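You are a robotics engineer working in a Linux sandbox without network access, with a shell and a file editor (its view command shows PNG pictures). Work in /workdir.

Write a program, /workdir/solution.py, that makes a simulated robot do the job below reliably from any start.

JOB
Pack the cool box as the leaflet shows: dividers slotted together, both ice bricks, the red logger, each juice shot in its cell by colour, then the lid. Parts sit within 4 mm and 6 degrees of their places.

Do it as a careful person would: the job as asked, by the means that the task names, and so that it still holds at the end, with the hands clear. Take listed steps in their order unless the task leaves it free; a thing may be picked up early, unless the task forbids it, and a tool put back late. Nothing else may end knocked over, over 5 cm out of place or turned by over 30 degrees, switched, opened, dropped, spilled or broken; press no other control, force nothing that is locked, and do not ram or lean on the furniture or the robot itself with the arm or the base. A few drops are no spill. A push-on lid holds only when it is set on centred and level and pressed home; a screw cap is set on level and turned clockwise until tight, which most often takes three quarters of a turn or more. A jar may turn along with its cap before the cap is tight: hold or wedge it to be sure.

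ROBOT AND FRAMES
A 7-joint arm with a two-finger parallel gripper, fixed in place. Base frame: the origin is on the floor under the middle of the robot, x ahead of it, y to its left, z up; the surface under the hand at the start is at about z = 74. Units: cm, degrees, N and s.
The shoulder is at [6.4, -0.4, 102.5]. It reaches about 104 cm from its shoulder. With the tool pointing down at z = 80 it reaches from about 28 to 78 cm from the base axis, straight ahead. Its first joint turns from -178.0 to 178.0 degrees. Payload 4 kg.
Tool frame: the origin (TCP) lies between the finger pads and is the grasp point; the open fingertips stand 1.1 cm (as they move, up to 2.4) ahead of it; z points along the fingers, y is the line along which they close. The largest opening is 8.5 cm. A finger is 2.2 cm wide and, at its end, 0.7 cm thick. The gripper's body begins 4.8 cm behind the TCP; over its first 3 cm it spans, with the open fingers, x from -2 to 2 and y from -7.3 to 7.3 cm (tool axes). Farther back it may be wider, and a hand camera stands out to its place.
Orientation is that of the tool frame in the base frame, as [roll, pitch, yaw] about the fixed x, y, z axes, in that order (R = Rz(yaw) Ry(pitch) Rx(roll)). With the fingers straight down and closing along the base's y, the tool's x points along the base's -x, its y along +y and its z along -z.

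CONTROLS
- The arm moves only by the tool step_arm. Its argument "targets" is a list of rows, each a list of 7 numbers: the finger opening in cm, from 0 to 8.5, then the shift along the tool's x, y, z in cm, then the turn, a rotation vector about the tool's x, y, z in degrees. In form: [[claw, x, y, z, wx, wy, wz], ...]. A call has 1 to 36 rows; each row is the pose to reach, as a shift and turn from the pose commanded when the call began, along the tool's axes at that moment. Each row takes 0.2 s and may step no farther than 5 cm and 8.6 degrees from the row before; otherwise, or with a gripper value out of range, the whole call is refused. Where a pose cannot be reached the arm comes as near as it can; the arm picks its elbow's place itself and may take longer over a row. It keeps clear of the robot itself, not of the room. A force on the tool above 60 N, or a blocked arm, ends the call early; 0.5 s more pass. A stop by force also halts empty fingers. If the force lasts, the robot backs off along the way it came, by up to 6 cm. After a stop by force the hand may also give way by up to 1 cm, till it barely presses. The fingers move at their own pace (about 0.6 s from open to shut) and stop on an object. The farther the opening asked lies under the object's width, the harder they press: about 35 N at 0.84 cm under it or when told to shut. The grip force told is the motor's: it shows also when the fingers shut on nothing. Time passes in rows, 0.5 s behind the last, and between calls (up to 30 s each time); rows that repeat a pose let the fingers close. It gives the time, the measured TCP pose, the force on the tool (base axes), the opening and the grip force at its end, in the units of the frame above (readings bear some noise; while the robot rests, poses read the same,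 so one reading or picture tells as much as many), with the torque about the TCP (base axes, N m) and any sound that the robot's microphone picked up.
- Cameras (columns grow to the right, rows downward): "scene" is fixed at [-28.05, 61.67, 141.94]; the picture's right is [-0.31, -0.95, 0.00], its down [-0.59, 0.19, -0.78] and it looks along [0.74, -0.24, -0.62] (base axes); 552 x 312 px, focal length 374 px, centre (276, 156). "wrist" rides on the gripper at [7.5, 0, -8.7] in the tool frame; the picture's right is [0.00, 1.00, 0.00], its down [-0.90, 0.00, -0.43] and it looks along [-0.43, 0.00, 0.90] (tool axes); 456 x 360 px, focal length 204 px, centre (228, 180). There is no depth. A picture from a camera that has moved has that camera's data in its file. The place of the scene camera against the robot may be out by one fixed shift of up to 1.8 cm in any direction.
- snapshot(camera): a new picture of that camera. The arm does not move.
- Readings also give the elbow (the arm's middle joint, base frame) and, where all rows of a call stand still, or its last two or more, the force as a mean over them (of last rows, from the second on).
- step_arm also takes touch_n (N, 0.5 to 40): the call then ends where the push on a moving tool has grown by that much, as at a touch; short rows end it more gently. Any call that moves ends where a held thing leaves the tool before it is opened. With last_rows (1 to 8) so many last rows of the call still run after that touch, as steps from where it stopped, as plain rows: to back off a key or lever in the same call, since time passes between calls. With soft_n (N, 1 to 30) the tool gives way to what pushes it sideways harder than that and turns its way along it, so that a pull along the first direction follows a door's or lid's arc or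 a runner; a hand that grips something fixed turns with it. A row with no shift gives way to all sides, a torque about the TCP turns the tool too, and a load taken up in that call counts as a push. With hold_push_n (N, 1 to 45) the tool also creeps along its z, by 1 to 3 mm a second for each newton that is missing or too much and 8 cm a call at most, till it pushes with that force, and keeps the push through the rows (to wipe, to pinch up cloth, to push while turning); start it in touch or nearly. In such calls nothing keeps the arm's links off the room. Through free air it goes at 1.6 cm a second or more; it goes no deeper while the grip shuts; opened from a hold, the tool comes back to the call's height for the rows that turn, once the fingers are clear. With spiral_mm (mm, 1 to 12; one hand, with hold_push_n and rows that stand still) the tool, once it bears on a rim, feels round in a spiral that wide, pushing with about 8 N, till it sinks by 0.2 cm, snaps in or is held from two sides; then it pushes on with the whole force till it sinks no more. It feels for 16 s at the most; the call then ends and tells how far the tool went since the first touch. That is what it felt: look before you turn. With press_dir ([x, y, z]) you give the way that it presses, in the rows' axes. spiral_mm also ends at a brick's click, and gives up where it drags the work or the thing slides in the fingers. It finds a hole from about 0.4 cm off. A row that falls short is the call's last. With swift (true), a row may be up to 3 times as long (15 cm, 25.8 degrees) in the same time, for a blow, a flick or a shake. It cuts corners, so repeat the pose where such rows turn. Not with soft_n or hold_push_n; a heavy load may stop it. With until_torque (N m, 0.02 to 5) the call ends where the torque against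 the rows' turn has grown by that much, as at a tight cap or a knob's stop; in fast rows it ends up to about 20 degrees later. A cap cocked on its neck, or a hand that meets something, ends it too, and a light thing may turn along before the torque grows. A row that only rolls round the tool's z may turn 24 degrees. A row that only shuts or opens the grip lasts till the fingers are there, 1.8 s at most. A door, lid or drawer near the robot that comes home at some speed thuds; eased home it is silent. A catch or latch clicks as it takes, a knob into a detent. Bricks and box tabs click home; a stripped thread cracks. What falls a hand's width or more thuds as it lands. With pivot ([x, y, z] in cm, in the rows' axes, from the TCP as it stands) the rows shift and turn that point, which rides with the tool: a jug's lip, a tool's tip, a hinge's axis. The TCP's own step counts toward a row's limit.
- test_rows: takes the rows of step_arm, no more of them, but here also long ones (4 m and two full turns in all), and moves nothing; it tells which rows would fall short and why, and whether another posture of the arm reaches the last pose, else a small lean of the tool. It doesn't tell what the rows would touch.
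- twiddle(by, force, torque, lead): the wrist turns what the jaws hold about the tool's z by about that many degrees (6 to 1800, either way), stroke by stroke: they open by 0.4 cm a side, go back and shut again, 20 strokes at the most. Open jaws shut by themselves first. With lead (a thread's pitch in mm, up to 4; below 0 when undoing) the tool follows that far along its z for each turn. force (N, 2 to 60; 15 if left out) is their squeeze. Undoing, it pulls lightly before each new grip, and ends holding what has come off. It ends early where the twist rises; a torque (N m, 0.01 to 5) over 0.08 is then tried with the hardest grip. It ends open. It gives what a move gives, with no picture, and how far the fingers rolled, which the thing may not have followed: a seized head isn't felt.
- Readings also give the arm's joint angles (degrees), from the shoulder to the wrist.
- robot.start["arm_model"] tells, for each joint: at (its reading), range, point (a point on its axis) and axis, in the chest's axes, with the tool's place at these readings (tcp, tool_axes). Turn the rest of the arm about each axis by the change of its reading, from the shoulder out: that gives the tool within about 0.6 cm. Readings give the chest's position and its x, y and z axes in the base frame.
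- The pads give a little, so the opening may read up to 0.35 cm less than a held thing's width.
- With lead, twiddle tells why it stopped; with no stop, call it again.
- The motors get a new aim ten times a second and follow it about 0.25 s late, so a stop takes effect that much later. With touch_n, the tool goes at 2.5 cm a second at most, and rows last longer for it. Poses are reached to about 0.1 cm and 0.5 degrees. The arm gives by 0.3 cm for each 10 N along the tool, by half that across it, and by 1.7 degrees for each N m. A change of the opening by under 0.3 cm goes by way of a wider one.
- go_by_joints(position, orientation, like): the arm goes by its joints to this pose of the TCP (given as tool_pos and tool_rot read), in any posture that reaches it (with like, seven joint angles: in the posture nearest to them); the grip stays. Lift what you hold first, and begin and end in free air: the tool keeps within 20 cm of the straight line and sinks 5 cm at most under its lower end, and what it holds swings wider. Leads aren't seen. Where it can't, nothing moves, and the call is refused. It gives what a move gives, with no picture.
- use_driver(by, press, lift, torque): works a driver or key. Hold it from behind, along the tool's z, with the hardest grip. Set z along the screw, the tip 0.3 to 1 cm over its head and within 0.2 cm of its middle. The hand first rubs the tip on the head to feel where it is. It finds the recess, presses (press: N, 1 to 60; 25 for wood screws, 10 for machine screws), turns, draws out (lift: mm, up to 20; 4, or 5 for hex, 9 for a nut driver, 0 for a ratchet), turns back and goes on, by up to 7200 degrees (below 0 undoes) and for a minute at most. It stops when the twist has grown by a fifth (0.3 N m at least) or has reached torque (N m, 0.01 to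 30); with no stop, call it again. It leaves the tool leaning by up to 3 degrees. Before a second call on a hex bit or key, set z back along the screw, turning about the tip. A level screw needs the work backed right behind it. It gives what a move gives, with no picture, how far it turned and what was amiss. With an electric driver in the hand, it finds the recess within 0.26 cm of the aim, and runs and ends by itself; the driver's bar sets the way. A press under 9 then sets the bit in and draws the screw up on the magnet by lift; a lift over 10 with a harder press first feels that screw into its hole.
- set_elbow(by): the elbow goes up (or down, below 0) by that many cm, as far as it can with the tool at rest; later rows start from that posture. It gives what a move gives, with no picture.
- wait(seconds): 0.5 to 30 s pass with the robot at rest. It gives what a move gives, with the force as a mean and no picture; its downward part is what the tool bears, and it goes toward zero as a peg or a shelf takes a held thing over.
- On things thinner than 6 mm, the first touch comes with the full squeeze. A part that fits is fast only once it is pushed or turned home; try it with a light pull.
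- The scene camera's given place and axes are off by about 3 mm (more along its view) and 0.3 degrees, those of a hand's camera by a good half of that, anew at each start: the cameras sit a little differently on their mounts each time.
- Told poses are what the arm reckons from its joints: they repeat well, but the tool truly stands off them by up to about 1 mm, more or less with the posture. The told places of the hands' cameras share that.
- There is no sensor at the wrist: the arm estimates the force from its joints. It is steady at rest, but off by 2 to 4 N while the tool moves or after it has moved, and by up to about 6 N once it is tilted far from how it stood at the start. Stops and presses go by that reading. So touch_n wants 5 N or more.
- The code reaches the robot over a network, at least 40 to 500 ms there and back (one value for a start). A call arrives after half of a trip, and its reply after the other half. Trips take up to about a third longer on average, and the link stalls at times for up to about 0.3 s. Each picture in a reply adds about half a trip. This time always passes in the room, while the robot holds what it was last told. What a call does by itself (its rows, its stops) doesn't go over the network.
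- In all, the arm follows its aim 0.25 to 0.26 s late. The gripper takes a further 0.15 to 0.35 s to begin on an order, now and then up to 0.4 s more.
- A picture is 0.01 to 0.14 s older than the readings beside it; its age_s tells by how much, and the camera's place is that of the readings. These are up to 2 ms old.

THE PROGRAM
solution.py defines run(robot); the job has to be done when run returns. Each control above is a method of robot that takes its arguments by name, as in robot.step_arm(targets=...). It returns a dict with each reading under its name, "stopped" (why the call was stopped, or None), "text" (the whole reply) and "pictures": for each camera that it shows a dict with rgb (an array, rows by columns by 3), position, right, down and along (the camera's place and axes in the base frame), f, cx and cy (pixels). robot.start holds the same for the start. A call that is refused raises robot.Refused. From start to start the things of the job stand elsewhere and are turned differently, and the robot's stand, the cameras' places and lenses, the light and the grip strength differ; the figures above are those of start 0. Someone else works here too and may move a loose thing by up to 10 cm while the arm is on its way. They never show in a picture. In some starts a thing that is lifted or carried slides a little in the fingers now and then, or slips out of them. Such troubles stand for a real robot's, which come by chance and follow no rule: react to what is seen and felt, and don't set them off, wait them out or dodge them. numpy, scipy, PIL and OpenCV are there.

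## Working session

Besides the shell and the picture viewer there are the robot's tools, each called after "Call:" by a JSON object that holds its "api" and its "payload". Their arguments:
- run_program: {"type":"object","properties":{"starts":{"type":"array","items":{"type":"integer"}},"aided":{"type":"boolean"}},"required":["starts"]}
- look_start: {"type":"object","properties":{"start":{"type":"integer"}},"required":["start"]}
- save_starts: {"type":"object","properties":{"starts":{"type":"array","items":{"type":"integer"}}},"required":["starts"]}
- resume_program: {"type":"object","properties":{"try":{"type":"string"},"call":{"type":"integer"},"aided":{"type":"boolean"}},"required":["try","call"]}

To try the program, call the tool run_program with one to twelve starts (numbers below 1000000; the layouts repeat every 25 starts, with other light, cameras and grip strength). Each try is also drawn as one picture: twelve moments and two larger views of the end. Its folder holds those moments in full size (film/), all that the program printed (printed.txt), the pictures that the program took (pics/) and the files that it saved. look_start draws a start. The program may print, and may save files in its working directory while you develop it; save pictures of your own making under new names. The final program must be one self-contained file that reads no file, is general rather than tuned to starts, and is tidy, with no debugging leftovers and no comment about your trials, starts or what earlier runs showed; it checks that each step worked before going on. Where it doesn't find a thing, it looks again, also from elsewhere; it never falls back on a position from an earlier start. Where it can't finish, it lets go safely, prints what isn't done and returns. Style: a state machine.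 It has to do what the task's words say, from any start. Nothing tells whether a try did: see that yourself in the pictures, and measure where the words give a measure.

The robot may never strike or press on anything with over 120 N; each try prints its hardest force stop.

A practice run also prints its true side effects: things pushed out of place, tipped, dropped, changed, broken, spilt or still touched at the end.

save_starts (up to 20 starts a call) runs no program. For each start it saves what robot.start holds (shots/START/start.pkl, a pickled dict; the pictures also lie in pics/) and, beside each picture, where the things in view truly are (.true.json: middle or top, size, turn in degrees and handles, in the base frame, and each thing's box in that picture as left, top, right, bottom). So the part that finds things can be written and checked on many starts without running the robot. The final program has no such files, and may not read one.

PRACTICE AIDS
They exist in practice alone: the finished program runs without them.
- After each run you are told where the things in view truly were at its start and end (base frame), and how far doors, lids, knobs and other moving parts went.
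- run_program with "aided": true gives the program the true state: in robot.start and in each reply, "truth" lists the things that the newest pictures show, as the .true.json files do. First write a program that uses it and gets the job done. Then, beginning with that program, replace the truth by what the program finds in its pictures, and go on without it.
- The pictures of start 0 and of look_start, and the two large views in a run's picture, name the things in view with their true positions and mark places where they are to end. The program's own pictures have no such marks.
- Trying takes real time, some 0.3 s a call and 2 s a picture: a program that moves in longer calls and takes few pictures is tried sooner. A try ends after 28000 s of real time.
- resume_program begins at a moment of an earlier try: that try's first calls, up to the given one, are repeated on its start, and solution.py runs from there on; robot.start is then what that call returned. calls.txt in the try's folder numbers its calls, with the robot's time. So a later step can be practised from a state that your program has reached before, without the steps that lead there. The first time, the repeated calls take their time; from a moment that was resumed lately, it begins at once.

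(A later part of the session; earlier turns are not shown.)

```bash
cd /workdir && cat src/c_parts.py src/d_view.py src/e_fit.py
```

```text
# ------------------------------------------------------------------ the hand's shape

CAMERA_AT = np.array([7.5, 0.0, -8.65])
CAMERA_TILT = 25.5

# Edges of one open finger and of the palm as the camera sees them (tool frame), the dark side on the right.
HAND_EDGES = np.array([
    [0.748, -4.200, 1.055, -0.392, -4.197, 1.053], [-0.861, -4.168, 0.643, -0.861, -4.158, -2.342],
    [1.097, -4.862, 0.883, 1.086, -4.250, 0.877], [0.980, -5.376, -2.134, 0.863, -5.434, 0.010],
    [2.255, -2.796, -5.006, 2.489, -1.844, -6.140], [1.800, -6.718, -4.582, 1.472, -6.987, -3.756],
    [1.718, -5.751, -4.026, 1.642, -5.261, -3.765], [2.318, -1.082, -5.502, 2.278, -0.514, -5.496],
    [2.285, -1.809, -6.043, 2.222, -1.409, -5.699], [2.428, -3.027, -6.333, 2.246, -3.690, -5.600],
    [2.194, -0.335, -5.518, 2.196, -0.017, -5.599]]).reshape(-1, 2, 3)


def prism(half_width, corners):
    """The corners of a solid that has this (y, z) section."""
    return np.array([(x, y, z) for x in (-half_width, half_width) for y, z in corners])


def hand_solids(opening):
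    """The hand as convex solids in the tool frame."""
    y, z = opening / 2, tip_ahead(opening)
    swing = math.acos((y + 0.74) / 5.715) - 0.62
    knuckle = 3.06 + 3.18 * math.cos(swing - 0.13), -8.35 + 3.18 * math.sin(swing - 0.13)
    finger = [prism(1.1, [(y, z), (y + 0.75, z), (y + 0.95, z - 2.0), (y + 0.95, z - 3.75), (y, z - 3.75)]),
              prism(1.35, [(y + 0.1, z - 3.75), (y + 0.9, z - 2.6), (y + 1.5, z - 3.7), (y + 2.9, z - 4.6),
                           (y + 3.1, z - 5.2), (y + 2.6, z - 5.7), (y + 0.2, z - 4.9)]),
              prism(1.95, [(y + 0.2, z - 4.1), (y + 0.8, z - 3.8), (y + 1.4, z - 4.4), (2.2, -7.8), (0.7, -7.4)]),
              prism(1.35, [(y + 3.1, z - 5.0), (y + 2.0, z - 5.2), (knuckle[0] + 0.55, knuckle[1]),
                           (knuckle[0], knuckle[1] - 0.6), (3.0, -8.9), (3.0, -7.6)])]
    palm = prism(3.1, [(1.3, -6.1), (-1.3, -6.1), (3.9, -7.4), (-3.9, -7.4), (4.2, -14.0), (-4.2, -14.0)])
    return finger + [solid * [1, -1, 1] for solid in finger] + [palm]


@functools.lru_cache(maxsize=None)
def hand_points(opening):
    """Points all over the edges of the hand and its camera."""
    camera = prism(1.6, [(-4.6, 0.6), (4.6, 0.6), (-4.6, -2.6), (4.6, -2.6)]) + CAMERA_AT
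    points = np.concatenate([np.linspace(a, b, 2 + int(np.linalg.norm(a - b) / 0.7))
                             for solid in [*hand_solids(opening), camera] for a, b in itertools.combinations(solid, 2)])
    outer = np.lexsort([-np.linalg.norm(points[:, :2], axis=1)])
    return points[outer][np.unique(np.round(points[outer] / 0.7), axis=0, return_index=True)[1]]


# ------------------------------------------------------------------ the things

TABLE = 74.0
FLOOR, CARD_TOP, RIM = 1.6, 7.8, 11.4
INNER = 10.085, 6.985
WALLS = np.array([10.9, 7.8, 0.0])    # how far the middles of the box's walls are from its own
MIDDLE, PITCH = 1.3, 4.35


@dataclass(frozen=True)
class Colour:
    """A colour by its ranges of hue and saturation, and the mix of r, g and b in which it stands out."""
    name: str
    hue: tuple
    saturation: tuple
    mix: tuple


WHITE = Colour("white", (-360, 360), (-1.0, 0.14), (-0.5, 0.0, 1.5))
CARD = Colour("brown", (15, 45), (0.30, 0.68), (1.5, 0.2, -1.9))
BLUE = Colour("blue", (192, 230), (0.35, 2.0), (-1.0, 0.0, 1.2))
RED = Colour("red", (-15, 14), (0.45, 2.0), (1.4, -1.3, 0.0))
ORANGE = Colour("orange", (20, 46), (0.62, 2.0), (1.1, 0.0, -1.0))
GREEN = Colour("green", (85, 145), (0.32, 2.0), (-1.0, 2.2, -1.0))
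PURPLE = Colour("purple", (275, 330), (0.28, 2.0), (1.3, -2.4, 1.3))


@dataclass(frozen=True)
class Slab:
    """A block with rounded edges, or a cylinder. With sign -1 it stands for a hollow."""
    half_length: float
    half_width: float
    radius: float = 0.0
    top: float = 0.0
    depth: float = 0.0
    x: float = 0.0
    y: float = 0.0
    sign: float = 1.0

    def distance(self, x, y):
        """The signed distance of points from the outline."""
        dx, dy = np.abs(x - self.x) - self.half_length + self.radius, np.abs(y - self.y) - self.half_width + self.radius
        return np.hypot(np.maximum(dx, 0), np.maximum(dy, 0)) + np.minimum(np.maximum(dx, dy), 0) - self.radius

    def corners(self):
        bevel = min(self.radius, self.depth / 2) if self.radius < self.half_length else 0.0
        arc = np.linspace(0, math.pi / 2, 4 + int(3 * self.radius) if self.radius else 1)
        points = [(self.x + sx * (self.half_length - self.radius + r * math.cos(a)),
                   self.y + sy * (self.half_width - self.radius + r * math.sin(a)), z)
                  for b in np.linspace(0, math.pi / 2, 4) for r in [self.radius - bevel * (1 - math.cos(b))]
                  for z in (self.top - bevel * (1 - math.sin(b)), self.top - self.depth + bevel * (1 - math.sin(b)))
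                  for sx in (-1, 1) for sy in (-1, 1) for a in arc]
        return np.unique(np.round(points, 4), axis=0)


def cylinder(radius, top=0.0, depth=0.0):
    return Slab(radius, radius, radius, top, depth)


@dataclass(frozen=True)
class Cone:
    """An outline that widens downward from one circle to another."""
    top_radius: float
    radius: float
    depth: float
    sign: float = 1.0

    @property
    def corners(self):
        return np.concatenate([cylinder(self.top_radius).corners, cylinder(self.radius, -self.depth).corners])


@dataclass(frozen=True, eq=False)
class Kind:
    """A kind of thing. Its frame lies in the middle of its top, with x along its length."""
    name: str
    colour: Colour
    size: tuple
    foot: tuple        # how far over the table it stands, and by how much that varies
    faces: tuple       # its level upper faces, by which it is searched for
    contours: tuple    # the slabs whose outlines show sharply
    solids: tuple      # its bulk
    held: tuple = ()   # further outlines that show when it is in the fingers

    @property
    def height(self):
        return self.size[2]

    @property
    def round(self):
        return self.size[0] == self.size[1]

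    def corners(self):
        return np.concatenate([slab.corners for slab in self.solids])


def divider(name, length, tabs):
    tops = tuple(Slab(half, 0.15, x=x) for x, half in tabs)
    beyond = tuple(Slab(1.0, 0.15, x=side * (length / 2 + 1.3), sign=-1) for side in (-1, 1))
    sheet = Slab(length / 2, 0.15, depth=6.2)
    return Kind(name, CARD, (length, 0.3, 6.2), (0.8, 0.03), tops + beyond, tops, (sheet,), (sheet,))


def juice_shot(colour):
    return Kind(f"{colour.name} juice shot", colour, (3.8, 3.8, 8.5), (0.2, 0.1), (cylinder(1.35),), (Cone(1.33, 1.89, 3.4),),
                (cylinder(1.36, 0.0, 2.0), cylinder(1.9, -2.0, 6.5)))


OPENING = Slab(*INNER, sign=-1)
BRICK_BODY, BRICK_CAP = Slab(8.39, 1.0, 0.58, -1.5, 7.3), cylinder(0.85, 0.0, 1.5)
LOGGER_BODY = Slab(1.67, 0.78, 0.34, depth=8.2)

BOX = Kind("cool box", WHITE, (23.4, 17.2, RIM), (0.0, 0.0), (Slab(11.45, 8.4, 0.3), OPENING), (OPENING,),
           (*(Slab(0.8, 8.6, depth=RIM, x=x) for x in (-10.9, 10.9)), *(Slab(11.7, 0.8, depth=RIM, y=y) for y in (-7.8, 7.8)),
            Slab(0.3, 7.0, top=7.5 - RIM, depth=7.5, x=-7.8)))
LID = Kind("lid", WHITE, (23.4, 17.2, 4.3), (0.0, 0.05), (Slab(11.55, 8.45, 0.3, -2.0),), (Slab(11.67, 8.56, 0.45, -2.0, 0.6),),
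           (Slab(11.7, 8.6, 0.3, -2.0, 1.5), Slab(4.5, 1.2, depth=2.0)))
LONG_CARD = divider("long divider", 17.4, ((-6.815, 1.885), (-2.175, 1.6), (2.175, 1.6), (6.815, 1.885)))
SHORT_CARD = divider("short divider", 8.5, ((0.0, 4.25),))
BRICK = Kind("ice brick", BLUE, (16.8, 2.0, 8.8), (0.4, 0.15), (Slab(8.25, 0.95, 0.5, -1.8),), (BRICK_BODY,), (BRICK_BODY, BRICK_CAP))
LOGGER = Kind("logger", RED, (3.4, 1.6, 8.2), (0.3, 0.4), (Slab(1.65, 0.75, 0.25),), (LOGGER_BODY,), (LOGGER_BODY,))
SHOTS = {colour: juice_shot(colour) for colour in (ORANGE, GREEN, PURPLE)}


@dataclass(eq=False)
class Thing:
    kind: Kind
    pose: np.ndarray
    score: float = 0.0

    @property
    def place(self):
        return self.pose[:3, 3]

    def distance(self, points):
        """The signed distance of points from the thing."""
        x, y, z = np.moveaxis(apply(inverse(self.pose), points), -1, 0)
        distances = []
        for slab in self.kind.solids:
            level, above = slab.distance(x, y), z - slab.top
            distances.append(np.hypot(np.maximum(level, 0), np.maximum(above, 0)) + np.minimum(np.maximum(level, above), 0))
        return np.min(distances, axis=0)

    def overlaps(self, other):
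        """Whether the two would stand in each other."""
        def intrudes(a, b):
            length, width, _ = a.kind.size
            x, y, _ = apply(inverse(b.pose) @ a.pose, np.linspace([-1, 0, 0], [1, 0, 0], 15) * (length - width) / 2).T
            footprint = Slab(b.kind.size[0] / 2, b.kind.size[1] / 2, b.kind.size[0] / 2 * b.kind.round)
            return footprint.distance(x, y).min() < max(0.6, width / 2 - 1.3)
        return intrudes(self, other) or intrudes(other, self)


# ------------------------------------------------------------------ pictures

def blur(image, sigma):
    return cv2.GaussianBlur(image, (0, 0), sigma)


def between(values, limits, softness):
    return np.clip(0.5 + np.minimum(values - limits[0], limits[1] - values) / softness, 0.0, 1.0)


def sample(image, pixels, method=cv2.INTER_LINEAR):
    flat = pixels.reshape(len(pixels), -1, 2).astype(np.float32)
    return cv2.remap(image, flat, None, method).reshape(pixels.shape[:-1] + image.shape[2:])


class Lens:
    """What has been learnt about the wrist camera: how it truly sits, and the colour in which it shows white."""

    def __init__(self):
        self.error = np.eye(4)
        self.white = np.ones(3, np.float32)

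    def balance(self, views):
        pixels = np.concatenate([blur(view.rgb, 1.5)[::3, ::3].reshape(-1, 3) for view in views])
        pixels = pixels[pixels.max(axis=1) < 250]
        brightest = pixels[pixels.min(axis=1) >= np.percentile(pixels.min(axis=1), 97)].mean(axis=0)
        self.white = brightest / brightest.mean()


class View:
    """A picture of the wrist camera, with the tool's pose and opening at that time."""

    def __init__(self, lens, picture, tool, opening):
        self.lens, self.tool, self.opening = lens, tool, min(opening, OPEN)
        self.rgb = picture["rgb"].astype(np.float32)
        self.told = shift(*picture["position"])
        self.told[:3, :3] = Rotation.from_matrix(np.array([picture[axis] for axis in ("right", "down", "along")]).T).as_matrix()
        self.matrix = np.array([[picture["f"], 0, picture["cx"] - 0.5], [0, picture["f"], picture["cy"] - 0.5], [0, 0, 1]])
        self.clear = np.zeros(self.rgb.shape[:2], np.float32)
        self.clear[2:-2, 2:-2] = 1.0
        for solid in hand_solids(self.opening):
            self.hide(apply(tool, solid))

    @property
    def pose(self):
        return self.told @ self.lens.error

    def project(self, points, pose=None):
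        seen = apply(inverse(self.pose if pose is None else pose), points) @ self.matrix.T
        return seen[..., :2] / np.maximum(seen[..., 2:], 0.5)

    def hide(self, corners, margin=2):
        """Marks what lies behind a convex solid as unseen."""
        hull = cv2.convexHull(np.round(self.project(corners)).astype(np.int32))
        cv2.fillConvexPoly(self.clear, hull, 0.0)
        cv2.polylines(self.clear, [hull], True, 0.0, 2 * margin)

    def sees(self, points):
        return sample(self.clear, self.project(points)) > 0.99

    def balanced(self):
        image = self.rgb / self.lens.white
        return image / max(60.0, np.percentile(image[::4, ::4].max(axis=2), 97))

    def channel(self, colour):
        """The picture in which things of this colour are brightest."""
        return self.balanced() @ np.float32(colour.mix)

    def likeness(self, colour):
        """From 0 to 1, how well each pixel has this colour."""
        hue, saturation, value = cv2.split(cv2.cvtColor(blur(self.balanced(), 0.7), cv2.COLOR_RGB2HSV))
        middle = sum(colour.hue) / 2
        bright = between(value, (0.65, 9), 0.3) if colour is WHITE else between(value, (0.12, 9), 0.1)
        return between(middle + wrap(hue - middle), colour.hue, 8) * between(saturation, colour.saturation, 0.1) * bright

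    def on_plane(self, image, corner, cell, count):
        """The image laid on a level square grid that starts at the corner."""
        back = inverse(self.pose)
        mapping = self.matrix @ np.c_[back[:3, :2] * cell, apply(back, corner)]
        flat = cv2.warpPerspective(image, mapping, (count, count), flags=cv2.INTER_LINEAR | cv2.WARP_INVERSE_MAP)
        steps = np.arange(count, dtype=np.float32)
        return flat * (mapping[2, 0] * steps + mapping[2, 1] * steps[:, None] + mapping[2, 2] > 1.0)


# ------------------------------------------------------------------ searching

def evidence(views, colour, corner, cell, count):
    """Two maps of a level plane: where the views agree on outlines of this colour, and on the colour itself."""
    slope_x, slope_y, tint, seen = np.zeros((4, count, count), np.float32)
    for view in views:
        clear = view.on_plane(cv2.erode(view.clear, np.ones((3, 3))), corner, cell, count) > 0.99
        flat = blur(view.on_plane(view.channel(colour), corner, cell, count), 0.7)
        down, across = np.gradient(flat)
        weight = clear / (np.hypot(down, across) + 0.02)
        slope_x += across * weight
        slope_y += down * weight
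        tint += view.on_plane(view.likeness(colour), corner, cell, count) * clear
        seen += clear
    share = 1 / np.maximum(seen, 1.0 if len(views) == 1 else 1.5)
    outline = -np.gradient(slope_x * share, axis=1) - np.gradient(slope_y * share, axis=0)
    return outline, tint * share


def search(views, kind, centre, span, cell, yaws=None, top=None, most=1, avoid=()):
    """The best matches of a kind's upper faces within a square, best first."""
    top = TABLE + kind.foot[0] + kind.height if top is None else top
    size = math.hypot(*kind.size[:2]) / 2
    margin = int(max(abs(face.x) + math.hypot(face.half_length, face.half_width) for face in kind.faces) / cell) + 3
    half = int(span / cell) + margin
    corner = np.array([centre[0] - half * cell, centre[1] - half * cell, top + kind.faces[0].top])
    outline, tint = evidence(views, kind.colour, corner, cell, 2 * half + 1)
    rows, columns = np.nonzero(blur(tint, 1.0) > 0.2)
    if not len(rows):
        return []
    first = np.maximum([rows.min() - margin, columns.min() - margin], 0)
    window = slice(first[0], rows.max() + margin + 1), slice(first[1], columns.max() + margin + 1)
    if yaws is None:
        yaws = (0.0, 180.0)
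    step = min(6.0, math.degrees(1.5 * cell / size))
    x, y = np.meshgrid(*[np.arange(-margin, margin + 1) * cell] * 2)
    best, best_yaw = np.zeros((2, *outline[window].shape), np.float32)
    for yaw in [0.0] if kind.round else np.arange(*yaws, step):
        c, s = math.cos(math.radians(yaw)), math.sin(math.radians(yaw))
        shape = sum(face.sign * np.clip(0.5 - face.distance(c * x + s * y, c * y - s * x) / cell, 0, 1) for face in kind.faces)
        area = np.maximum(shape, 0)
        edges = cv2.filter2D(outline[window], -1, shape / np.hypot(*np.gradient(area)).sum(), borderType=cv2.BORDER_CONSTANT)
        filled = cv2.filter2D(tint[window], -1, area / area.sum(), borderType=cv2.BORDER_CONSTANT)
        score = edges * np.minimum(1.0, filled / 0.7)
        best_yaw[score > best] = yaw
        best = np.maximum(best, score)
    rows, columns = np.nonzero((best > 0.05) & (best == cv2.dilate(best, np.ones((5, 5)))))
    found = []
    for k in np.argsort(-best[rows, columns])[:400]:
        place = corner[:2] + cell * (first[::-1] + [columns[k], rows[k]])
        thing = Thing(kind, upright(*place, top, best_yaw[rows[k], columns[k]]), float(best[rows[k], columns[k]]))
        if np.abs(place - centre[:2]).max() <= span and not any(thing.overlaps(other) for other in [*found, *avoid]):
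            found.append(thing)
        if len(found) == most:
            break
    return found


# ------------------------------------------------------------------ fitting outlines

def small_move(numbers):
    return shift(*numbers[:3]) @ turn(*numbers[3:6])


def solve(residuals, start, spreads, noise, scale):
    """Robust least squares; each number is drawn toward zero according to its spread."""
    numbers, spreads = np.array(start, float), np.array(spreads, float)
    for _ in range(4):
        errors = residuals(numbers)
        slopes = np.array([residuals(numbers + 1e-4 * step) - errors for step in np.eye(len(numbers))]).T / 1e-4
        weights = 1 / (1 + (errors / scale) ** 2) / noise ** 2
        numbers -= np.linalg.solve(slopes.T @ (slopes * weights[:, None]) + np.diag(spreads ** -2),
                                   slopes.T @ (errors * weights) + numbers / spreads ** 2)
    return numbers


def contour_points(view, slab, pose):
    """Points along a slab's outline in its own frame, and the normals in the picture toward its brighter side."""
    pixels = view.project(apply(pose, slab.corners))
    order = cv2.convexHull(pixels.astype(np.float32), returnPoints=False).ravel()
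    points, normals = [], []
    for a, b in zip(order, np.roll(order, -1)):
        run = pixels[b] - pixels[a]
        count = int(min(np.linalg.norm(run) / 3.0 + 0.7, 120))
        parts = (np.arange(count)[:, None] + 0.5) / max(count, 1)
        points.append(slab.corners[a] + parts * (slab.corners[b] - slab.corners[a]))
        normals.append(np.tile(unit(run[::-1] * [-1, 1]) * slab.sign, (count, 1)))
    return np.concatenate(points), np.concatenate(normals)


def find_edges(image, pixels, normals, reach, least=0.04):
    """Where, along each normal, the image rises most steeply, and whether it clearly does."""
    steps = np.arange(-reach - 1.0, reach + 1.01, 0.25)
    aside = normals[:, None, None, ::-1] * [-1, 1] * np.array([-1.0, 0.0, 1.0])[:, None]
    spots = pixels[:, None, None] + normals[:, None, None] * steps[:, None, None] + aside
    profile = sample(image, spots, cv2.INTER_CUBIC).mean(axis=2)
    rise, steps = profile[:, 6:] - profile[:, :-6], steps[3:-3]
    peak = np.zeros(rise.shape, bool)
    peak[:, 1:-1] = (rise[:, 1:-1] >= rise[:, :-2]) & (rise[:, 1:-1] > rise[:, 2:]) & (rise[:, 1:-1] > least)
    k = np.clip(np.argmax(peak * rise * (1 - 0.4 * (steps / (reach + 1)) ** 2), axis=1), 1, len(steps) - 2)
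    before, at, after = (rise[np.arange(len(k)), k + d] for d in (-1, 0, 1))
    offset = steps[k] + np.clip(0.125 * (before - after) / (before - 2 * at + after - 1e-9), -0.25, 0.25)
    return pixels + normals * offset[:, None], peak.any(axis=1)


class Matches:
    """Points of a model with the edges that a picture shows near them."""

    def __init__(self, view, image, points, normals, pose, reach, masked=True):
        pixels = view.project(apply(pose, points))
        edges, good = find_edges(image, pixels, normals, reach)
        clear = view.sees(apply(pose, points)) if masked else np.ones(len(points), bool)
        good &= clear & (sample(view.clear, edges) > 0.99 if masked else True)
        self.view, self.sought = view, int(clear.sum())
        self.points, self.normals, self.edges = points[good], normals[good], edges[good]

    def errors(self, pose, camera=None):
        return ((self.view.project(apply(pose, self.points), camera) - self.edges) * self.normals).sum(axis=1)


def match_contours(view, image, contours, pose, reach):
    points, normals = map(np.concatenate, zip(*(contour_points(view, slab, pose) for slab in contours)))
    return Matches(view, image, points, normals, pose, reach)


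def fit(views, thing, spreads, frame=None, reaches=(4.0, 2.5, 1.5, 1.5), contours=None):
    """The thing, moved till its outlines lie on the edges in the pictures; its score is the share that do.

    spreads: how far it may shift along, and turn about, the axes of the frame (its own if none is given).
    """
    frame = thing.pose if frame is None else frame
    within = inverse(frame) @ thing.pose
    images = [blur(view.channel(thing.kind.colour), 0.6) for view in views]
    numbers = np.zeros(6)

    def errors(numbers):
        return np.concatenate([match.errors(frame @ small_move(numbers) @ within) for match in matches])

    for reach in reaches:
        matches = [match_contours(view, image, contours or thing.kind.contours, frame @ small_move(numbers) @ within, reach)
                   for view, image in zip(views, images)]
        count = sum(len(match.points) for match in matches)
        numbers = solve(errors, numbers, np.maximum(spreads, 1e-4), 0.25 * math.sqrt(1 + count / 20), max(0.4, reach / 3))
    share = (np.abs(errors(numbers)) < 0.8).sum() / max(12, sum(match.sought for match in matches))
    return Thing(thing.kind, frame @ small_move(numbers) @ within, share)


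def calibrate(lens, views, box=None):
    """Finds how the camera truly sits from where it shows the open fingers and, if given, the box's rim."""
    edges = np.concatenate([HAND_EDGES, (HAND_EDGES * [1, -1, 1])[:, ::-1]])
    points = np.linspace(edges[:, 0], edges[:, 1], 7, axis=1).reshape(-1, 3)
    runs = np.repeat(edges[:, 1] - edges[:, 0], 7, axis=0)
    dark = [np.minimum(blur(view.rgb.max(axis=2), 0.6), 255) / 255 for view in views]
    white = [blur(view.channel(WHITE), 0.6) for view in views]
    numbers = np.r_[lens.error[:3, 3], rotation_vector(lens.error), 0, 0, 0]

    def placed(numbers):
        return box.pose @ upright(numbers[6], numbers[7], 0.0, numbers[8])

    def errors(numbers):
        error = small_move(numbers)
        return np.concatenate([match.errors(match.view.tool, match.view.told @ error) for match in fingers]
                              + [match.errors(placed(numbers), match.view.told @ error) for match in rims])

    for reach in (3.0, 2.0, 1.5, 1.5) if box else (14.0, 8.0, 4.0, 3.0, 2.0):
        fingers, rims = [], []
        for view, image in zip(views, dark):
            run = view.project(apply(view.tool, points + 0.01 * runs)) - view.project(apply(view.tool, points))
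            match = Matches(view, image, points, unit(run[:, ::-1] * [1, -1]), view.tool, reach, masked=False)
            inside = sample(image, match.edges - 2.5 * match.normals) < 0.35 if len(match.edges) else []
            match.points, match.normals, match.edges = match.points[inside], match.normals[inside], match.edges[inside]
            fingers.append(match)
        if box:
            rims = [match_contours(view, image, BOX.contours, placed(numbers), reach) for view, image in zip(views, white)]
        numbers = solve(errors, numbers, [0.1, 0.1, 0.16, 0.2, 0.2, 0.2, 1.0, 1.0, 3.0], 2.0, max(0.3, reach / 4))
        lens.error = small_move(numbers)
    return box and Thing(BOX, placed(numbers), box.score)
```

```bash
cd /workdir && cat src/f_plan.py
```

```text
# ------------------------------------------------------------------ the packing list

@dataclass(frozen=True, eq=False)
class Step:
    """One part of the job: how the thing is held, and the way into its place. Places are in the box's frame."""
    kind: Kind
    place: np.ndarray
    width: float       # of the thing between the fingers
    opening: float     # with which the fingers come down on it
    loose: float       # and with which they let go
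    grasps: list       # (cost, pose of the tool in the thing's frame)
    route: tuple       # (x, y, z) of the thing from its place, from over the rim down
    gate: float        # the height of the narrowest passage, about which the thing may lean
    nudges: tuple      # (x, y, yaw) by which it is tried again where it catches
    play: tuple        # how far it may shift and turn in the fingers
    seated: float = 1.0  # from this height over its place it settles by itself
    limits: tuple = (0.35, 0.45)  # how far beside, and how far over, its place it may be seen


def grasps(width, depth, yaws, tilts, offsets=((0.0, 0.0),), best_tilt=0.0):
    return [(0.04 * abs(tilt - best_tilt) + 0.1 * math.hypot(x, y),
             shift(x, y, -depth) @ tool_down([0, 0, 0], yaw, tilt) @ shift(z=-tip_ahead(width)))
            for x, y in offsets for yaw in yaws for tilt in tilts]


def on_floor(kind, x, y, yaw=0.0):
    return upright(x, y, FLOOR + kind.height - RIM, yaw)


def around(x, y, yaw):
    """Small offsets to all sides, the least first."""
    ring = [offset for sign in (1, -1) for offset in ((sign * x, 0, 0), (0, sign * y, 0), (0, 0, sign * yaw)) if any(offset)]
    return ((0, 0, 0), (0, 0, 0), *ring, *(tuple(2 * value for value in offset) for offset in ring))


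def packing_list():
    over = RIM - FLOOR + 2.0
    steps = [Step(LONG_CARD, on_floor(LONG_CARD, MIDDLE, 0.0), 0.3, 2.0, 1.2,
                  grasps(0.3, 2.2, (0, 180), range(0, 26, 5), best_tilt=10),
                  ((-0.6, 0, over), (-0.6, 0, 8.6), (0.15, 0, 7.4), (0.1, 0, 4.8), (0.1, 0, 0)), 4.0, around(0, 0.12, 0.7),
                  (0.2, 0.04, 0.7, 0.3, 0.0, 0.3))]
    for x in (MIDDLE, MIDDLE + PITCH, MIDDLE - PITCH):
        steps.append(Step(SHORT_CARD, on_floor(SHORT_CARD, x, 0.0, 90.0), 0.3, 2.0, 1.2,
                          grasps(0.3, 1.8, (0, 180), range(0, 16, 5), ((2.2, 0), (-2.2, 0))),
                          ((0, 0, over), (0, 0, 7.0), (0, 0, 0)), 5.9, around(0.2, 0.2, 0), (0.3, 0.03, 0.0, 0.2, 0.0, 0.2), 2.3))
    for side in (1, -1):
        inward = -0.3 * side
        steps.append(Step(BRICK, on_floor(BRICK, MIDDLE, 5.88 * side), 1.7, 3.4, 3.6,
                          grasps(1.7, 1.2, (90, -90), range(-5, 21, 5), ((0, -0.35 * side),)),
                          ((0, inward, over), (0, inward, 8.0), (0, inward / 2, 6.5), (0, 0, 2.8), (0, 0, 0)), 2.0,
                          around(0.25, 0.15, 1.0), (0.1, 0.04, 0.5, 0.4, 2.0, 3.0)))
    steps.append(Step(LOGGER, on_floor(LOGGER, -9.1, 0.0, 90.0), 3.4, 4.8, 4.2,
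                      grasps(3.4, 1.5, (90, -90), range(-10, 21, 5), ((0, -0.6),)),
                      ((0.5, 0, over), (0.5, 0, 8.0), (0, 0, 6.7), (0, 0, 0)), 5.9, around(0.15, 0.2, 0),
                      (0.1, 0.04, 0.5, 0.4, 1.0, 0.4)))
    rows = {2.25: (PURPLE, ORANGE, ORANGE, PURPLE), -2.25: (ORANGE, GREEN, GREEN, ORANGE)}
    for y, colours in rows.items():
        for x, colour in zip((-6.6, -PITCH / 2, PITCH / 2, 6.6), colours):
            across = [(cost + 0.5, pose) for cost, pose in grasps(2.72, 1.7, (0, 180), range(0, 26, 5), best_tilt=10)]
            along = grasps(2.72, 1.7, (90, -90), range(0, 26, 5), best_tilt=10) if abs(x) < PITCH else []
            steps.append(Step(SHOTS[colour], on_floor(SHOTS[colour], MIDDLE + x, y), 2.72, 4.4, 3.4, across + along,
                              ((-0.03 * x, 0, over), (-0.03 * x, 0, 9.0), (0, 0, 7.0), (0, 0, 0)), 6.2, around(0.15, 0.15, 0),
                              (0.04, 0.03, 0.5, 0.3, 0.5, 0.0), limits=(0.37, 0.8)))
    steps.append(Step(LID, shift(z=3.55), 2.4, 4.4, 3.8,
                      grasps(2.4, 1.5, (0, 180), range(0, 46, 5), ((0, 0), (1.5, 0), (-1.5, 0), (3, 0), (-3, 0)), best_tilt=10),
                      ((0, 13.0, 3.5), (0, 0, 3.5), (0, 0, 1.6), (0, 0, 0)), 0.0, around(0.2, 0.2, 1.0),
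                      (0.3, 0.1, 0.3, 1.0, 3.0, 0.5), 0.27, (0.35, 0.27)))
    return steps


def strain(arm, pose):
    """How badly a pose of the tool suits the arm."""
    roll = abs(arm.roll(pose))
    return (max(0.0, arm.stretch(pose) - REACH + 0.3) + np.interp(roll, (0, 130, 160, 180), (0.0, 0.3, 5.0, 40.0))
            + max(0.0, 25.0 - arm.posture(pose)[5]))


def crowding(pose, opening, things, room):
    """By how much the hand comes nearer to the things than it should."""
    points = apply(pose, hand_points(opening))
    near = [thing for thing in things if np.linalg.norm(thing.place - pose[:3, 3]) < 30.0]
    return max(0.0, room - min((thing.distance(points).min() for thing in near), default=room))


def choose_grasp(arm, step, thing, box, others):
    """The turn of the thing's frame and the grasp that suit the arm best at both ends and leave the hand room."""
    place = box.pose @ step.place
    options = []
    for cost, grasp in step.grasps:
        cost += strain(arm, place @ grasp) + 0.3 * strain(arm, place @ shift(z=step.route[0][2]) @ grasp)
        cost += 20.0 * crowding(place @ grasp, step.loose, [box], 0.3)
        for yaw in range(0, 360, 15 if thing.kind.round else 180):
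            pick = thing.pose @ turn(z=yaw) @ grasp
            options.append((cost + strain(arm, pick) + 0.3 * strain(arm, shift(z=8.0) @ pick), yaw, grasp))
    best = (math.inf,)
    for cost, yaw, grasp in sorted(options, key=lambda option: option[0]):
        if cost >= best[0]:
            break
        cost += 10.0 * crowding(thing.pose @ turn(z=yaw) @ grasp, step.opening, [box, *others], 0.6)
        best = min(best, (cost, yaw, grasp), key=lambda option: option[0])
    return best[1:]
```

```bash
cd /workdir && cat src/g_job.py
```

```text
# ------------------------------------------------------------------ the state machine

CLEAR = TABLE + 18.5        # the empty hand travels with its TCP this high
CARRIED = TABLE + 14.6      # and a carried thing with its lowest corner this high
LIKELY, SURE = 0.25, 0.33   # the least score of a search that is worth a closer look, and that is believed
TRIES = 8                   # so many setbacks are borne in one step


class State(enum.Enum):
    SURVEY = enum.auto()
    CHOOSE = enum.auto()
    LOCATE = enum.auto()
    AIM = enum.auto()
    PICK = enum.auto()
    CARRY = enum.auto()
    ALIGN = enum.auto()
    INSERT = enum.auto()
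    LEVEL = enum.auto()
    RELEASE = enum.auto()
    CHECK = enum.auto()
    RESEAT = enum.auto()
    PUT_BACK = enum.auto()
    FINISH = enum.auto()
    END = enum.auto()


def raised(pose, height):
    return shift(z=max(0.0, height - pose[2, 3])) @ pose


def facing_pocket(views, box):
    """The box's frame, turned so that the logger's dark pocket lies at -x."""
    def brightness(pose, x, z):
        points = apply(pose, [[(x, y, z - RIM) for y in np.linspace(-1.2, 1.2, 5)]])
        return sum(np.log(sample(view.rgb.mean(axis=2), view.project(points)) + 5).mean() for view in views)

    poses = box.pose, box.pose @ turn(z=180.0)
    return Thing(BOX, max(poses, key=lambda pose: brightness(pose, -7.8, 7.5) - brightness(pose, -8.8, 6.6)), box.score)


class Packer:
    """Each state is the method of its name; it returns the state that comes next."""

    def __init__(self, robot):
        self.robot, self.arm, self.lens = robot, Arm(robot), Lens()
        self.steps = packing_list()
        self.box = None
        self.things = []        # what stands outside the box
        self.thing = None       # the one in work, as it stood
        self.overhead = None    # the latest view of it from above
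        self.planned = None     # the tool's pose in that thing's frame, as chosen
        self.grasp = None       # and as measured
        self.tries = 0          # setbacks in this step
        self.catches = 0        # how often the held thing caught on its way in

    def run(self):
        state = State.SURVEY
        while state is not State.END:
            state = self.enter(state)

    def enter(self, state):
        try:
            return getattr(self, state.name.lower())()
        except self.robot.Refused as refusal:
            print("A call was refused:", refusal)
            if state is State.FINISH:
                return State.END
            self.tries += 1
            return State.FINISH if self.tries > TRIES + 1 else State.PUT_BACK if self.holds() else State.SURVEY

    def again(self, state):
        """Counts a setback. Returns the given state while tries are left, and the way out after that."""
        self.tries += 1
        if self.tries <= TRIES:
            return state
        return State.PUT_BACK if self.holds() else State.FINISH

    def seek(self):
        """The state in which to look for a thing that the fingers missed or lost."""
        x, y, _ = np.abs(apply(inverse(self.box.pose), self.arm.pose[:3, 3]))
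        return self.again(State.CHECK if x < BOX.size[0] / 2 and y < BOX.size[1] / 2 else State.LOCATE)

    @property
    def step(self):
        return self.steps[0]

    def wanted(self, kind):
        return sum(step.kind is kind for step in self.steps)

    # ---- moving and looking

    def travel(self, pose, opening):
        """Takes the empty hand up, across and down to a pose."""
        arm = self.arm
        if arm.aim[2, 3] < CLEAR - 0.5:
            arm.move(raised(arm.aim, CLEAR))
        over = arm.lean(raised(pose, CLEAR))
        if arm.cramped():
            arm.unwind(raised(over, CLEAR + 10.0))
        return arm.follow(arm.way(arm.aim, over) + arm.way(over, pose), opening)

    def snap(self):
        picture = self.robot.snapshot(camera="wrist")["pictures"]["wrist"]
        return View(self.lens, picture, self.arm.pose, self.arm.width)

    def look_from(self, x, y, height=28.5, roll=0.0, tilt=20.0):
        place = np.array([x, y, TABLE + height])
        pose = tool_down(place, heading(place - self.arm.shoulder) + roll, tilt) @ shift(*-CAMERA_AT)
        self.travel(self.arm.lean(pose, place), OPEN)
        return self.snap()

    def ahead(self, bearing, distance):
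        return apply(upright(*self.arm.shoulder, bearing), [distance, 0.0, 0.0])

    def scan(self, views, middle, spread):
        """Adds views from high up, by their bearings, till they cover this fan. Each new try looks from other places."""
        now = heading(self.arm.aim[:3, 3] - self.arm.shoulder)
        bearings = [bearing for bearing in range(-132 + 12 * (self.tries % 2 == 0), 133, 24)
                    if abs(bearing - middle) <= spread and bearing not in views]
        for bearing in sorted(bearings, reverse=now > middle):
            x, y, _ = self.ahead(bearing, (47.0, 56.0, 51.0)[self.tries % 3])
            views[bearing] = self.look_from(x, y, 50.0, tilt=CAMERA_TILT)

    def follow_box(self, views):
        """Measures the box anew, also if it was moved. Returns whether it was seen."""
        box = fit(views, self.box, [0.4, 0.4, 0, 0, 0, 1.5], reaches=(7.0, 4.0, 2.5, 1.5, 1.5))
        if box.score < 0.75:
            yaw = yaw_of(box.pose)
            found = search(views, BOX, self.box.place, 14.0, 0.25, (yaw - 60.0, yaw + 60.0))
            box = max([box] + [fit(views, other, [0.4, 0.4, 0, 0, 0, 1.5]) for other in found], key=lambda box: box.score)
        if box.score > 0.55:
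            self.box = box
        return box.score > 0.55

    def note(self, views, kind, centre, span, cell, least):
        """Replaces what was known of the things of a kind within a square."""
        self.things = [thing for thing in self.things
                       if thing.kind is not kind or np.abs(thing.place - centre)[:2].max() > span - 3.0]
        avoid = [self.box] + [thing for thing in self.things if thing.kind is LONG_CARD and kind is SHORT_CARD]
        found = [thing for thing in search(views, kind, centre, span, cell, most=self.wanted(kind), avoid=avoid)
                 if thing.score > least * (1.5 if kind is LID else 1.0)]
        self.things = [thing for thing in self.things if thing.kind is not kind or not any(map(thing.overlaps, found))] + found
        return found

    def find_packed(self, diagonal):
        """The thing of this step as it is seen in the box from the two ends of a diagonal, or None."""
        step = self.step
        spots = apply(self.box.pose, [step.place[:3, 3] / 2 + [4.5 * side, 4.5 * side * diagonal, 0.0] for side in (1, -1)])
        views = [self.look_from(x, y, 35.0 if step.kind is LID else 31.0) for x, y, _ in spots]
        if step.kind is not LID:
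            self.follow_box(views)
        place = self.box.pose @ step.place
        yaw, span = yaw_of(place), 3.0 if step.kind is LID else 1.0
        found = [thing for rise in (0.0, 0.8, 1.6, 3.0, 4.5, 6.0)
                 for thing in search(views, step.kind, place[:3, 3], span, 0.12, (yaw - 9.0, yaw + 9.0), place[2, 3] + rise)]
        best = max(found, key=lambda thing: thing.score, default=None)
        if not best or best.score < SURE:
            return None
        if step.kind.round:
            best.pose = upright(*best.place, yaw)
        return fit(views, best, [0.3, 0.3, 0.5, 0, 0, 0.0 if step.kind.round else 3.0], reaches=(2.5, 1.5, 1.5))

    # ---- carrying

    def holds(self):
        return self.arm.opening == 0.0 and abs(self.arm.width - self.step.width) < (0.2 if self.step.width < 1.0 else 0.45)

    @property
    def held(self):
        """The pose of the thing in the fingers."""
        return self.arm.pose @ inverse(self.grasp)

    @property
    def route(self):
        """The step's route; the lid's begins beside the box, on the robot's side."""
        side = math.copysign(1.0, apply(inverse(self.box.pose), self.arm.shoulder)[1]) if self.step.kind is LID else 1.0
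        return np.array(self.step.route) * [1.0, side, 1.0]

    def tool_for(self, pose, pivot_height=0.0):
        """The tool's pose that brings the held thing to a pose, leaning it if the arm needs that."""
        return self.arm.lean(pose @ self.grasp, apply(pose, [0.0, 0.0, pivot_height - self.step.kind.height]))

    def over_all(self, tool):
        """The tool's pose, lifted till the held thing clears everything."""
        for _ in range(3):
            tool = self.arm.lean(tool)
            lowest = apply(tool @ inverse(self.grasp), self.step.kind.corners)[:, 2].min()
            tool = shift(z=max(0.0, CARRIED - lowest)) @ tool
        return tool

    def bring(self, tool):
        """Lifts the held thing straight up, and takes it across and down to where the tool has this pose."""
        arm = self.arm
        start = arm.aim @ inverse(self.grasp)
        rise = max(0.0, CARRIED + self.step.kind.height - start[2, 3])
        lift = [self.tool_for(shift(z=z) @ start) for z in (0.4, 1.2, *np.arange(2.5, 30.0, 2.5)) if z < rise]
        lift.append(self.tool_for(shift(z=rise) @ start))
        across = [self.over_all(pose) for pose in arm.line(lift[-1], self.over_all(tool), 3.0)]
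        return arm.follow(lift + across + arm.way(across[-1], tool))

    def set_on(self, pose, force):
        """Lowers the held thing slowly onto what is under it at about this pose."""
        heights = np.arange(self.held[2, 3] - pose[2, 3], -1.5, -0.33)
        self.arm.follow([self.tool_for(shift(z=z) @ pose) for z in heights], touch_n=force)

    def on_route(self, offset):
        """The tool's pose that holds the thing at this offset from its place."""
        x, y, yaw = self.step.nudges[self.catches]
        pose = self.box.pose @ shift(x, y) @ shift(*offset) @ self.step.place @ turn(z=yaw)
        return self.tool_for(pose, max(0.0, self.step.gate - offset[2]))

    def height_left(self):
        return self.held[2, 3] - (self.box.pose @ self.step.place)[2, 3]

    def measure_grasp(self, view):
        """Finds how the thing lies in the fingers."""
        kind = self.step.kind
        thing = Thing(kind, self.held)
        frame = thing.pose @ upright(*apply(self.grasp, pads(view.opening)), swing_and_yaw(self.grasp)[1])
        spreads, contours = np.array(self.step.play), kind.contours + kind.held
        near = fit([view], thing, spreads, frame, contours=contours)
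        far = fit([view], thing, 2 * spreads, frame, (16.0, 10.0, 6.0, 4.0, 2.5, 1.5, 1.5), contours)
        best = far if far.score > near.score + 0.15 else near
        if best.score > 0.4:
            self.grasp = inverse(best.pose) @ view.tool

    def sees_box(self, view):
        """Measures the box past the held thing."""
        view.hide(apply(self.held, self.step.kind.corners), 4)
        return self.follow_box([view])

    def let_go(self):
        arm = self.arm
        up = (arm.aim @ inverse(self.grasp))[:3, 2]
        arm.grip(self.step.loose)
        arm.move(shift(*up * 3.5) @ arm.aim, step=1.2)

    # ---- the states

    def survey(self):
        """Finds the box and all that is still to be packed."""
        views = {}
        bearing = heading((self.box.place if self.box else self.arm.aim[:3, 3]) - self.arm.shoulder)
        for spread in (36.0, 60.0, 96.0):
            self.scan(views, bearing, spread)
            if not self.box:
                self.lens.balance(views.values())
                calibrate(self.lens, list(views.values()))
            boxes = search(list(views.values()), BOX, self.ahead(bearing, 20.0), 75.0, 0.4)
            if boxes and boxes[0].score > 0.45:
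                break
        else:
            return self.again(State.SURVEY)
        box = boxes[0]
        self.scan(views, heading(box.place - self.arm.shoulder), 58.0 if self.tries < 2 else 76.0)
        views = list(views.values())
        close = [self.look_from(*box.place[:2], 32.0, roll) for roll in ((0.0,) if self.box else (75.0, 0.0, -75.0))]
        box = fit(close, box, [0.5, 0.5, 0, 0, 0, 2.0], reaches=(7.0, 4.0, 2.5, 1.5))
        if not self.box:
            self.box = facing_pocket(close, calibrate(self.lens, views + close, box))
        else:
            self.box = Thing(BOX, box.pose @ turn(z=180.0 * (gap(box.pose, self.box.pose)[1] > 90.0)), box.score)
        self.things = []
        for kind in dict.fromkeys(step.kind for step in self.steps):
            self.note(views, kind, self.box.place, 55.0, 0.25, LIKELY)
        return State.CHOOSE

    def choose(self):
        """Takes up the next step of the leaflet, with the thing that was seen best."""
        if not self.steps:
            return State.FINISH
        things = [thing for thing in self.things if thing.kind is self.step.kind]
        if not things:
            return self.again(State.SURVEY)
        self.thing = max(things, key=lambda thing: thing.score)
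        return State.LOCATE

    def locate(self):
        """Looks at the thing from straight above, following it if it was moved."""
        for _ in range(3):
            expected = self.thing.place
            self.overhead = self.look_from(*expected[:2])
            found = self.note([self.overhead], self.step.kind, expected, 14.0, 0.16, SURE)
            if not found:
                break
            self.thing = min(found, key=lambda thing: np.linalg.norm(thing.place - expected))
            if np.linalg.norm(self.thing.place - expected) < 2.5:
                return State.AIM
        return self.again(State.SURVEY)

    def aim(self):
        """Brings the hand over the thing and measures it from there."""
        self.things.remove(self.thing)
        yaw, self.planned = choose_grasp(self.arm, self.step, self.thing, self.box, self.things)
        thing = Thing(self.step.kind, self.thing.pose @ turn(z=yaw))
        self.travel(self.arm.lean(raised(shift(z=5.0) @ thing.pose @ self.planned, TABLE + RIM + 3.5)), OPEN)
        view = self.snap()
        spreads = [0.5, 0.5, thing.kind.foot[1], 0, 0, 0.0 if thing.kind.round else 4.0]
        self.thing = fit([self.overhead, view], thing, spreads, reaches=(7.0, 4.0, 2.5, 1.5, 1.5))
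        if fit([view], self.thing, [0.05, 0.05, 0, 0, 0, 0.3], reaches=(1.5,)).score < 0.25:
            return self.again(State.LOCATE)
        self.arm.grip(self.step.opening)
        return State.PICK

    def pick(self):
        """Goes down round the thing, feeling for anything in the way, and grips it."""
        arm, opening = self.arm, self.arm.opening
        tips = [0.0, 0.0, tip_ahead(self.step.width)]
        target = self.thing.pose @ self.planned
        target = arm.lean(target, apply(target, tips))
        near = shift(z=1.0 - apply(self.planned, tips)[2]) @ target
        if arm.follow(arm.way(arm.aim, near, 1.0), touch_n=12.0):
            trim = 0.7 * (apply(near, tips) - apply(arm.pose, tips))
            arm.follow(arm.way(arm.aim, shift(*trim) @ target, 0.45), touch_n=9.0)
        if gap(arm.pose, target)[0] < 0.6:
            arm.grip(0.0)
        if not self.holds():
            arm.grip(opening)
            return self.seek()
        miss = inverse(self.thing.pose @ self.planned) @ arm.pose
        x, _, z = apply(miss, tips) - tips
        self.grasp = self.planned @ shift(x, 0.0, z) @ turn_about(tips, [0.0, rotation_vector(miss)[1], 0.0])
        self.catches = 0
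        return State.CARRY

    def carry(self):
        """Takes the thing to the beginning of its route."""
        arrived = self.bring(self.on_route(self.route[0]))
        if not self.holds():
            return self.seek()
        return State.ALIGN if arrived else self.again(State.CARRY)

    def align(self):
        """Measures the thing in the fingers and the box under it in one picture."""
        view, before = self.snap(), self.box
        self.measure_grasp(view)
        if not self.sees_box(view):
            self.arm.move(shift(z=15.0) @ self.arm.aim)
            return self.again(State.CARRY) if self.sees_box(self.snap()) else State.PUT_BACK
        moved, turned = gap(before.pose, self.box.pose)
        if self.step.kind is LID and moved < 0.8 and turned < 3.0:
            self.box = before   # the little that shows beside the lid only tells that the box has stayed
        return self.again(State.CARRY) if moved > 1.5 else State.INSERT

    def insert(self):
        """Lowers the thing gently along its route; where it catches, it goes back up for another try."""
        arm, step, route = self.arm, self.step, self.route
        bottom = apply(inverse(self.grasp), [0.0, 0.0, -step.kind.height])
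        arm.move(self.on_route(route[0]))
        for start, end in zip(route, route[1:]):
            trim = np.clip(apply(arm.aim, bottom) - apply(arm.pose, bottom), -0.2, 0.2) * [0.7, 0.7, 0.0]
            offsets = np.linspace(start, end, math.ceil(np.linalg.norm(end - start) / 0.33) + 1)[1:]
            if not arm.follow([shift(*trim) @ self.on_route(offset) for offset in offsets], touch_n=7.5):
                break
        left = self.height_left()
        if self.holds() and left < step.seated:
            return State.RELEASE
        if self.holds():
            arm.follow([self.on_route(offset) for offset in route[::-1] if offset[2] > min(left + 0.3, route[0, 2] - 0.1)])
        if not self.holds():
            return self.seek()
        if self.catches + 1 == len(step.nudges):
            return State.PUT_BACK
        self.catches += 1
        return State.LEVEL if step.kind.colour is CARD else State.ALIGN

    def level(self):
        """Presses a divider's edge on the rim, which sets it square: the camera sees it edge on and can't tell its slant."""
        arm, step = self.arm, self.step
        wall = apply(step.place, [0.0, 1.0, 0.0]) - step.place[:3, 3]
        rests = [self.box.pose @ upright(*(side * wall * WALLS)[:2], step.kind.height, yaw_of(step.place)) for side in (1, -1)]
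        rest = min(rests, key=lambda pose: strain(arm, pose @ self.grasp))
        arm.move(shift(z=3.0) @ arm.aim)
        arm.move(self.tool_for(shift(z=4.0) @ rest))
        self.set_on(rest, 12.0)
        tool = arm.press(10.0)
        held = tool @ inverse(self.grasp)
        held = held @ turn_about(apply(self.grasp, pads(step.width)), [0.0, math.degrees(math.asin(held[2, 0])), 0.0])
        sunk = apply(held, [0.0, 0.0, -step.kind.height])[2] - self.box.place[2]
        if abs(sunk) < 2.0:
            self.grasp = inverse(held @ shift(z=-sunk)) @ tool
        return State.CARRY

    def release(self):
        if self.step.kind is LID:
            self.arm.press(20.0)
        self.let_go()
        return State.CHECK

    def check(self):
        """Looks whether the thing sits in its place."""
        thing = self.find_packed(1.0) or self.find_packed(-1.0)
        if not thing:
            return self.again(State.SURVEY)
        self.thing = thing
        miss = inverse(self.box.pose @ self.step.place) @ thing.pose
        beside, over = np.array(self.step.limits) * (1.0 if self.tries < 2 else 1.25)
        if math.hypot(*miss[:2, 3]) > beside or miss[2, 3] > over or abs(yaw_of(miss)) > 5.0:
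            return self.again(State.RESEAT)
        self.steps.pop(0)
        self.tries = 0
        return State.CHOOSE

    def reseat(self):
        """Brings the hand over a thing that sits badly in the box, to take it out and set it in anew."""
        self.travel(self.arm.lean(raised(shift(z=5.0) @ self.thing.pose @ self.planned, TABLE + RIM + 3.5)), self.step.loose)
        return State.PICK

    def put_back(self):
        """Sets the held thing down where it stood."""
        self.bring(self.over_all(self.tool_for(self.thing.pose)))
        self.set_on(self.thing.pose, 7.5)
        self.let_go()
        return self.again(State.SURVEY)

    def finish(self):
        """Tells how the job stands and takes the hand clear."""
        if self.steps:
            print("Not done:", ", ".join(step.kind.name for step in self.steps))
        else:
            print("The cool box is packed and shut.")
        self.arm.move(raised(self.arm.aim, TABLE + 32.0))
        return State.END


def run(robot):
    Packer(robot).run()
```

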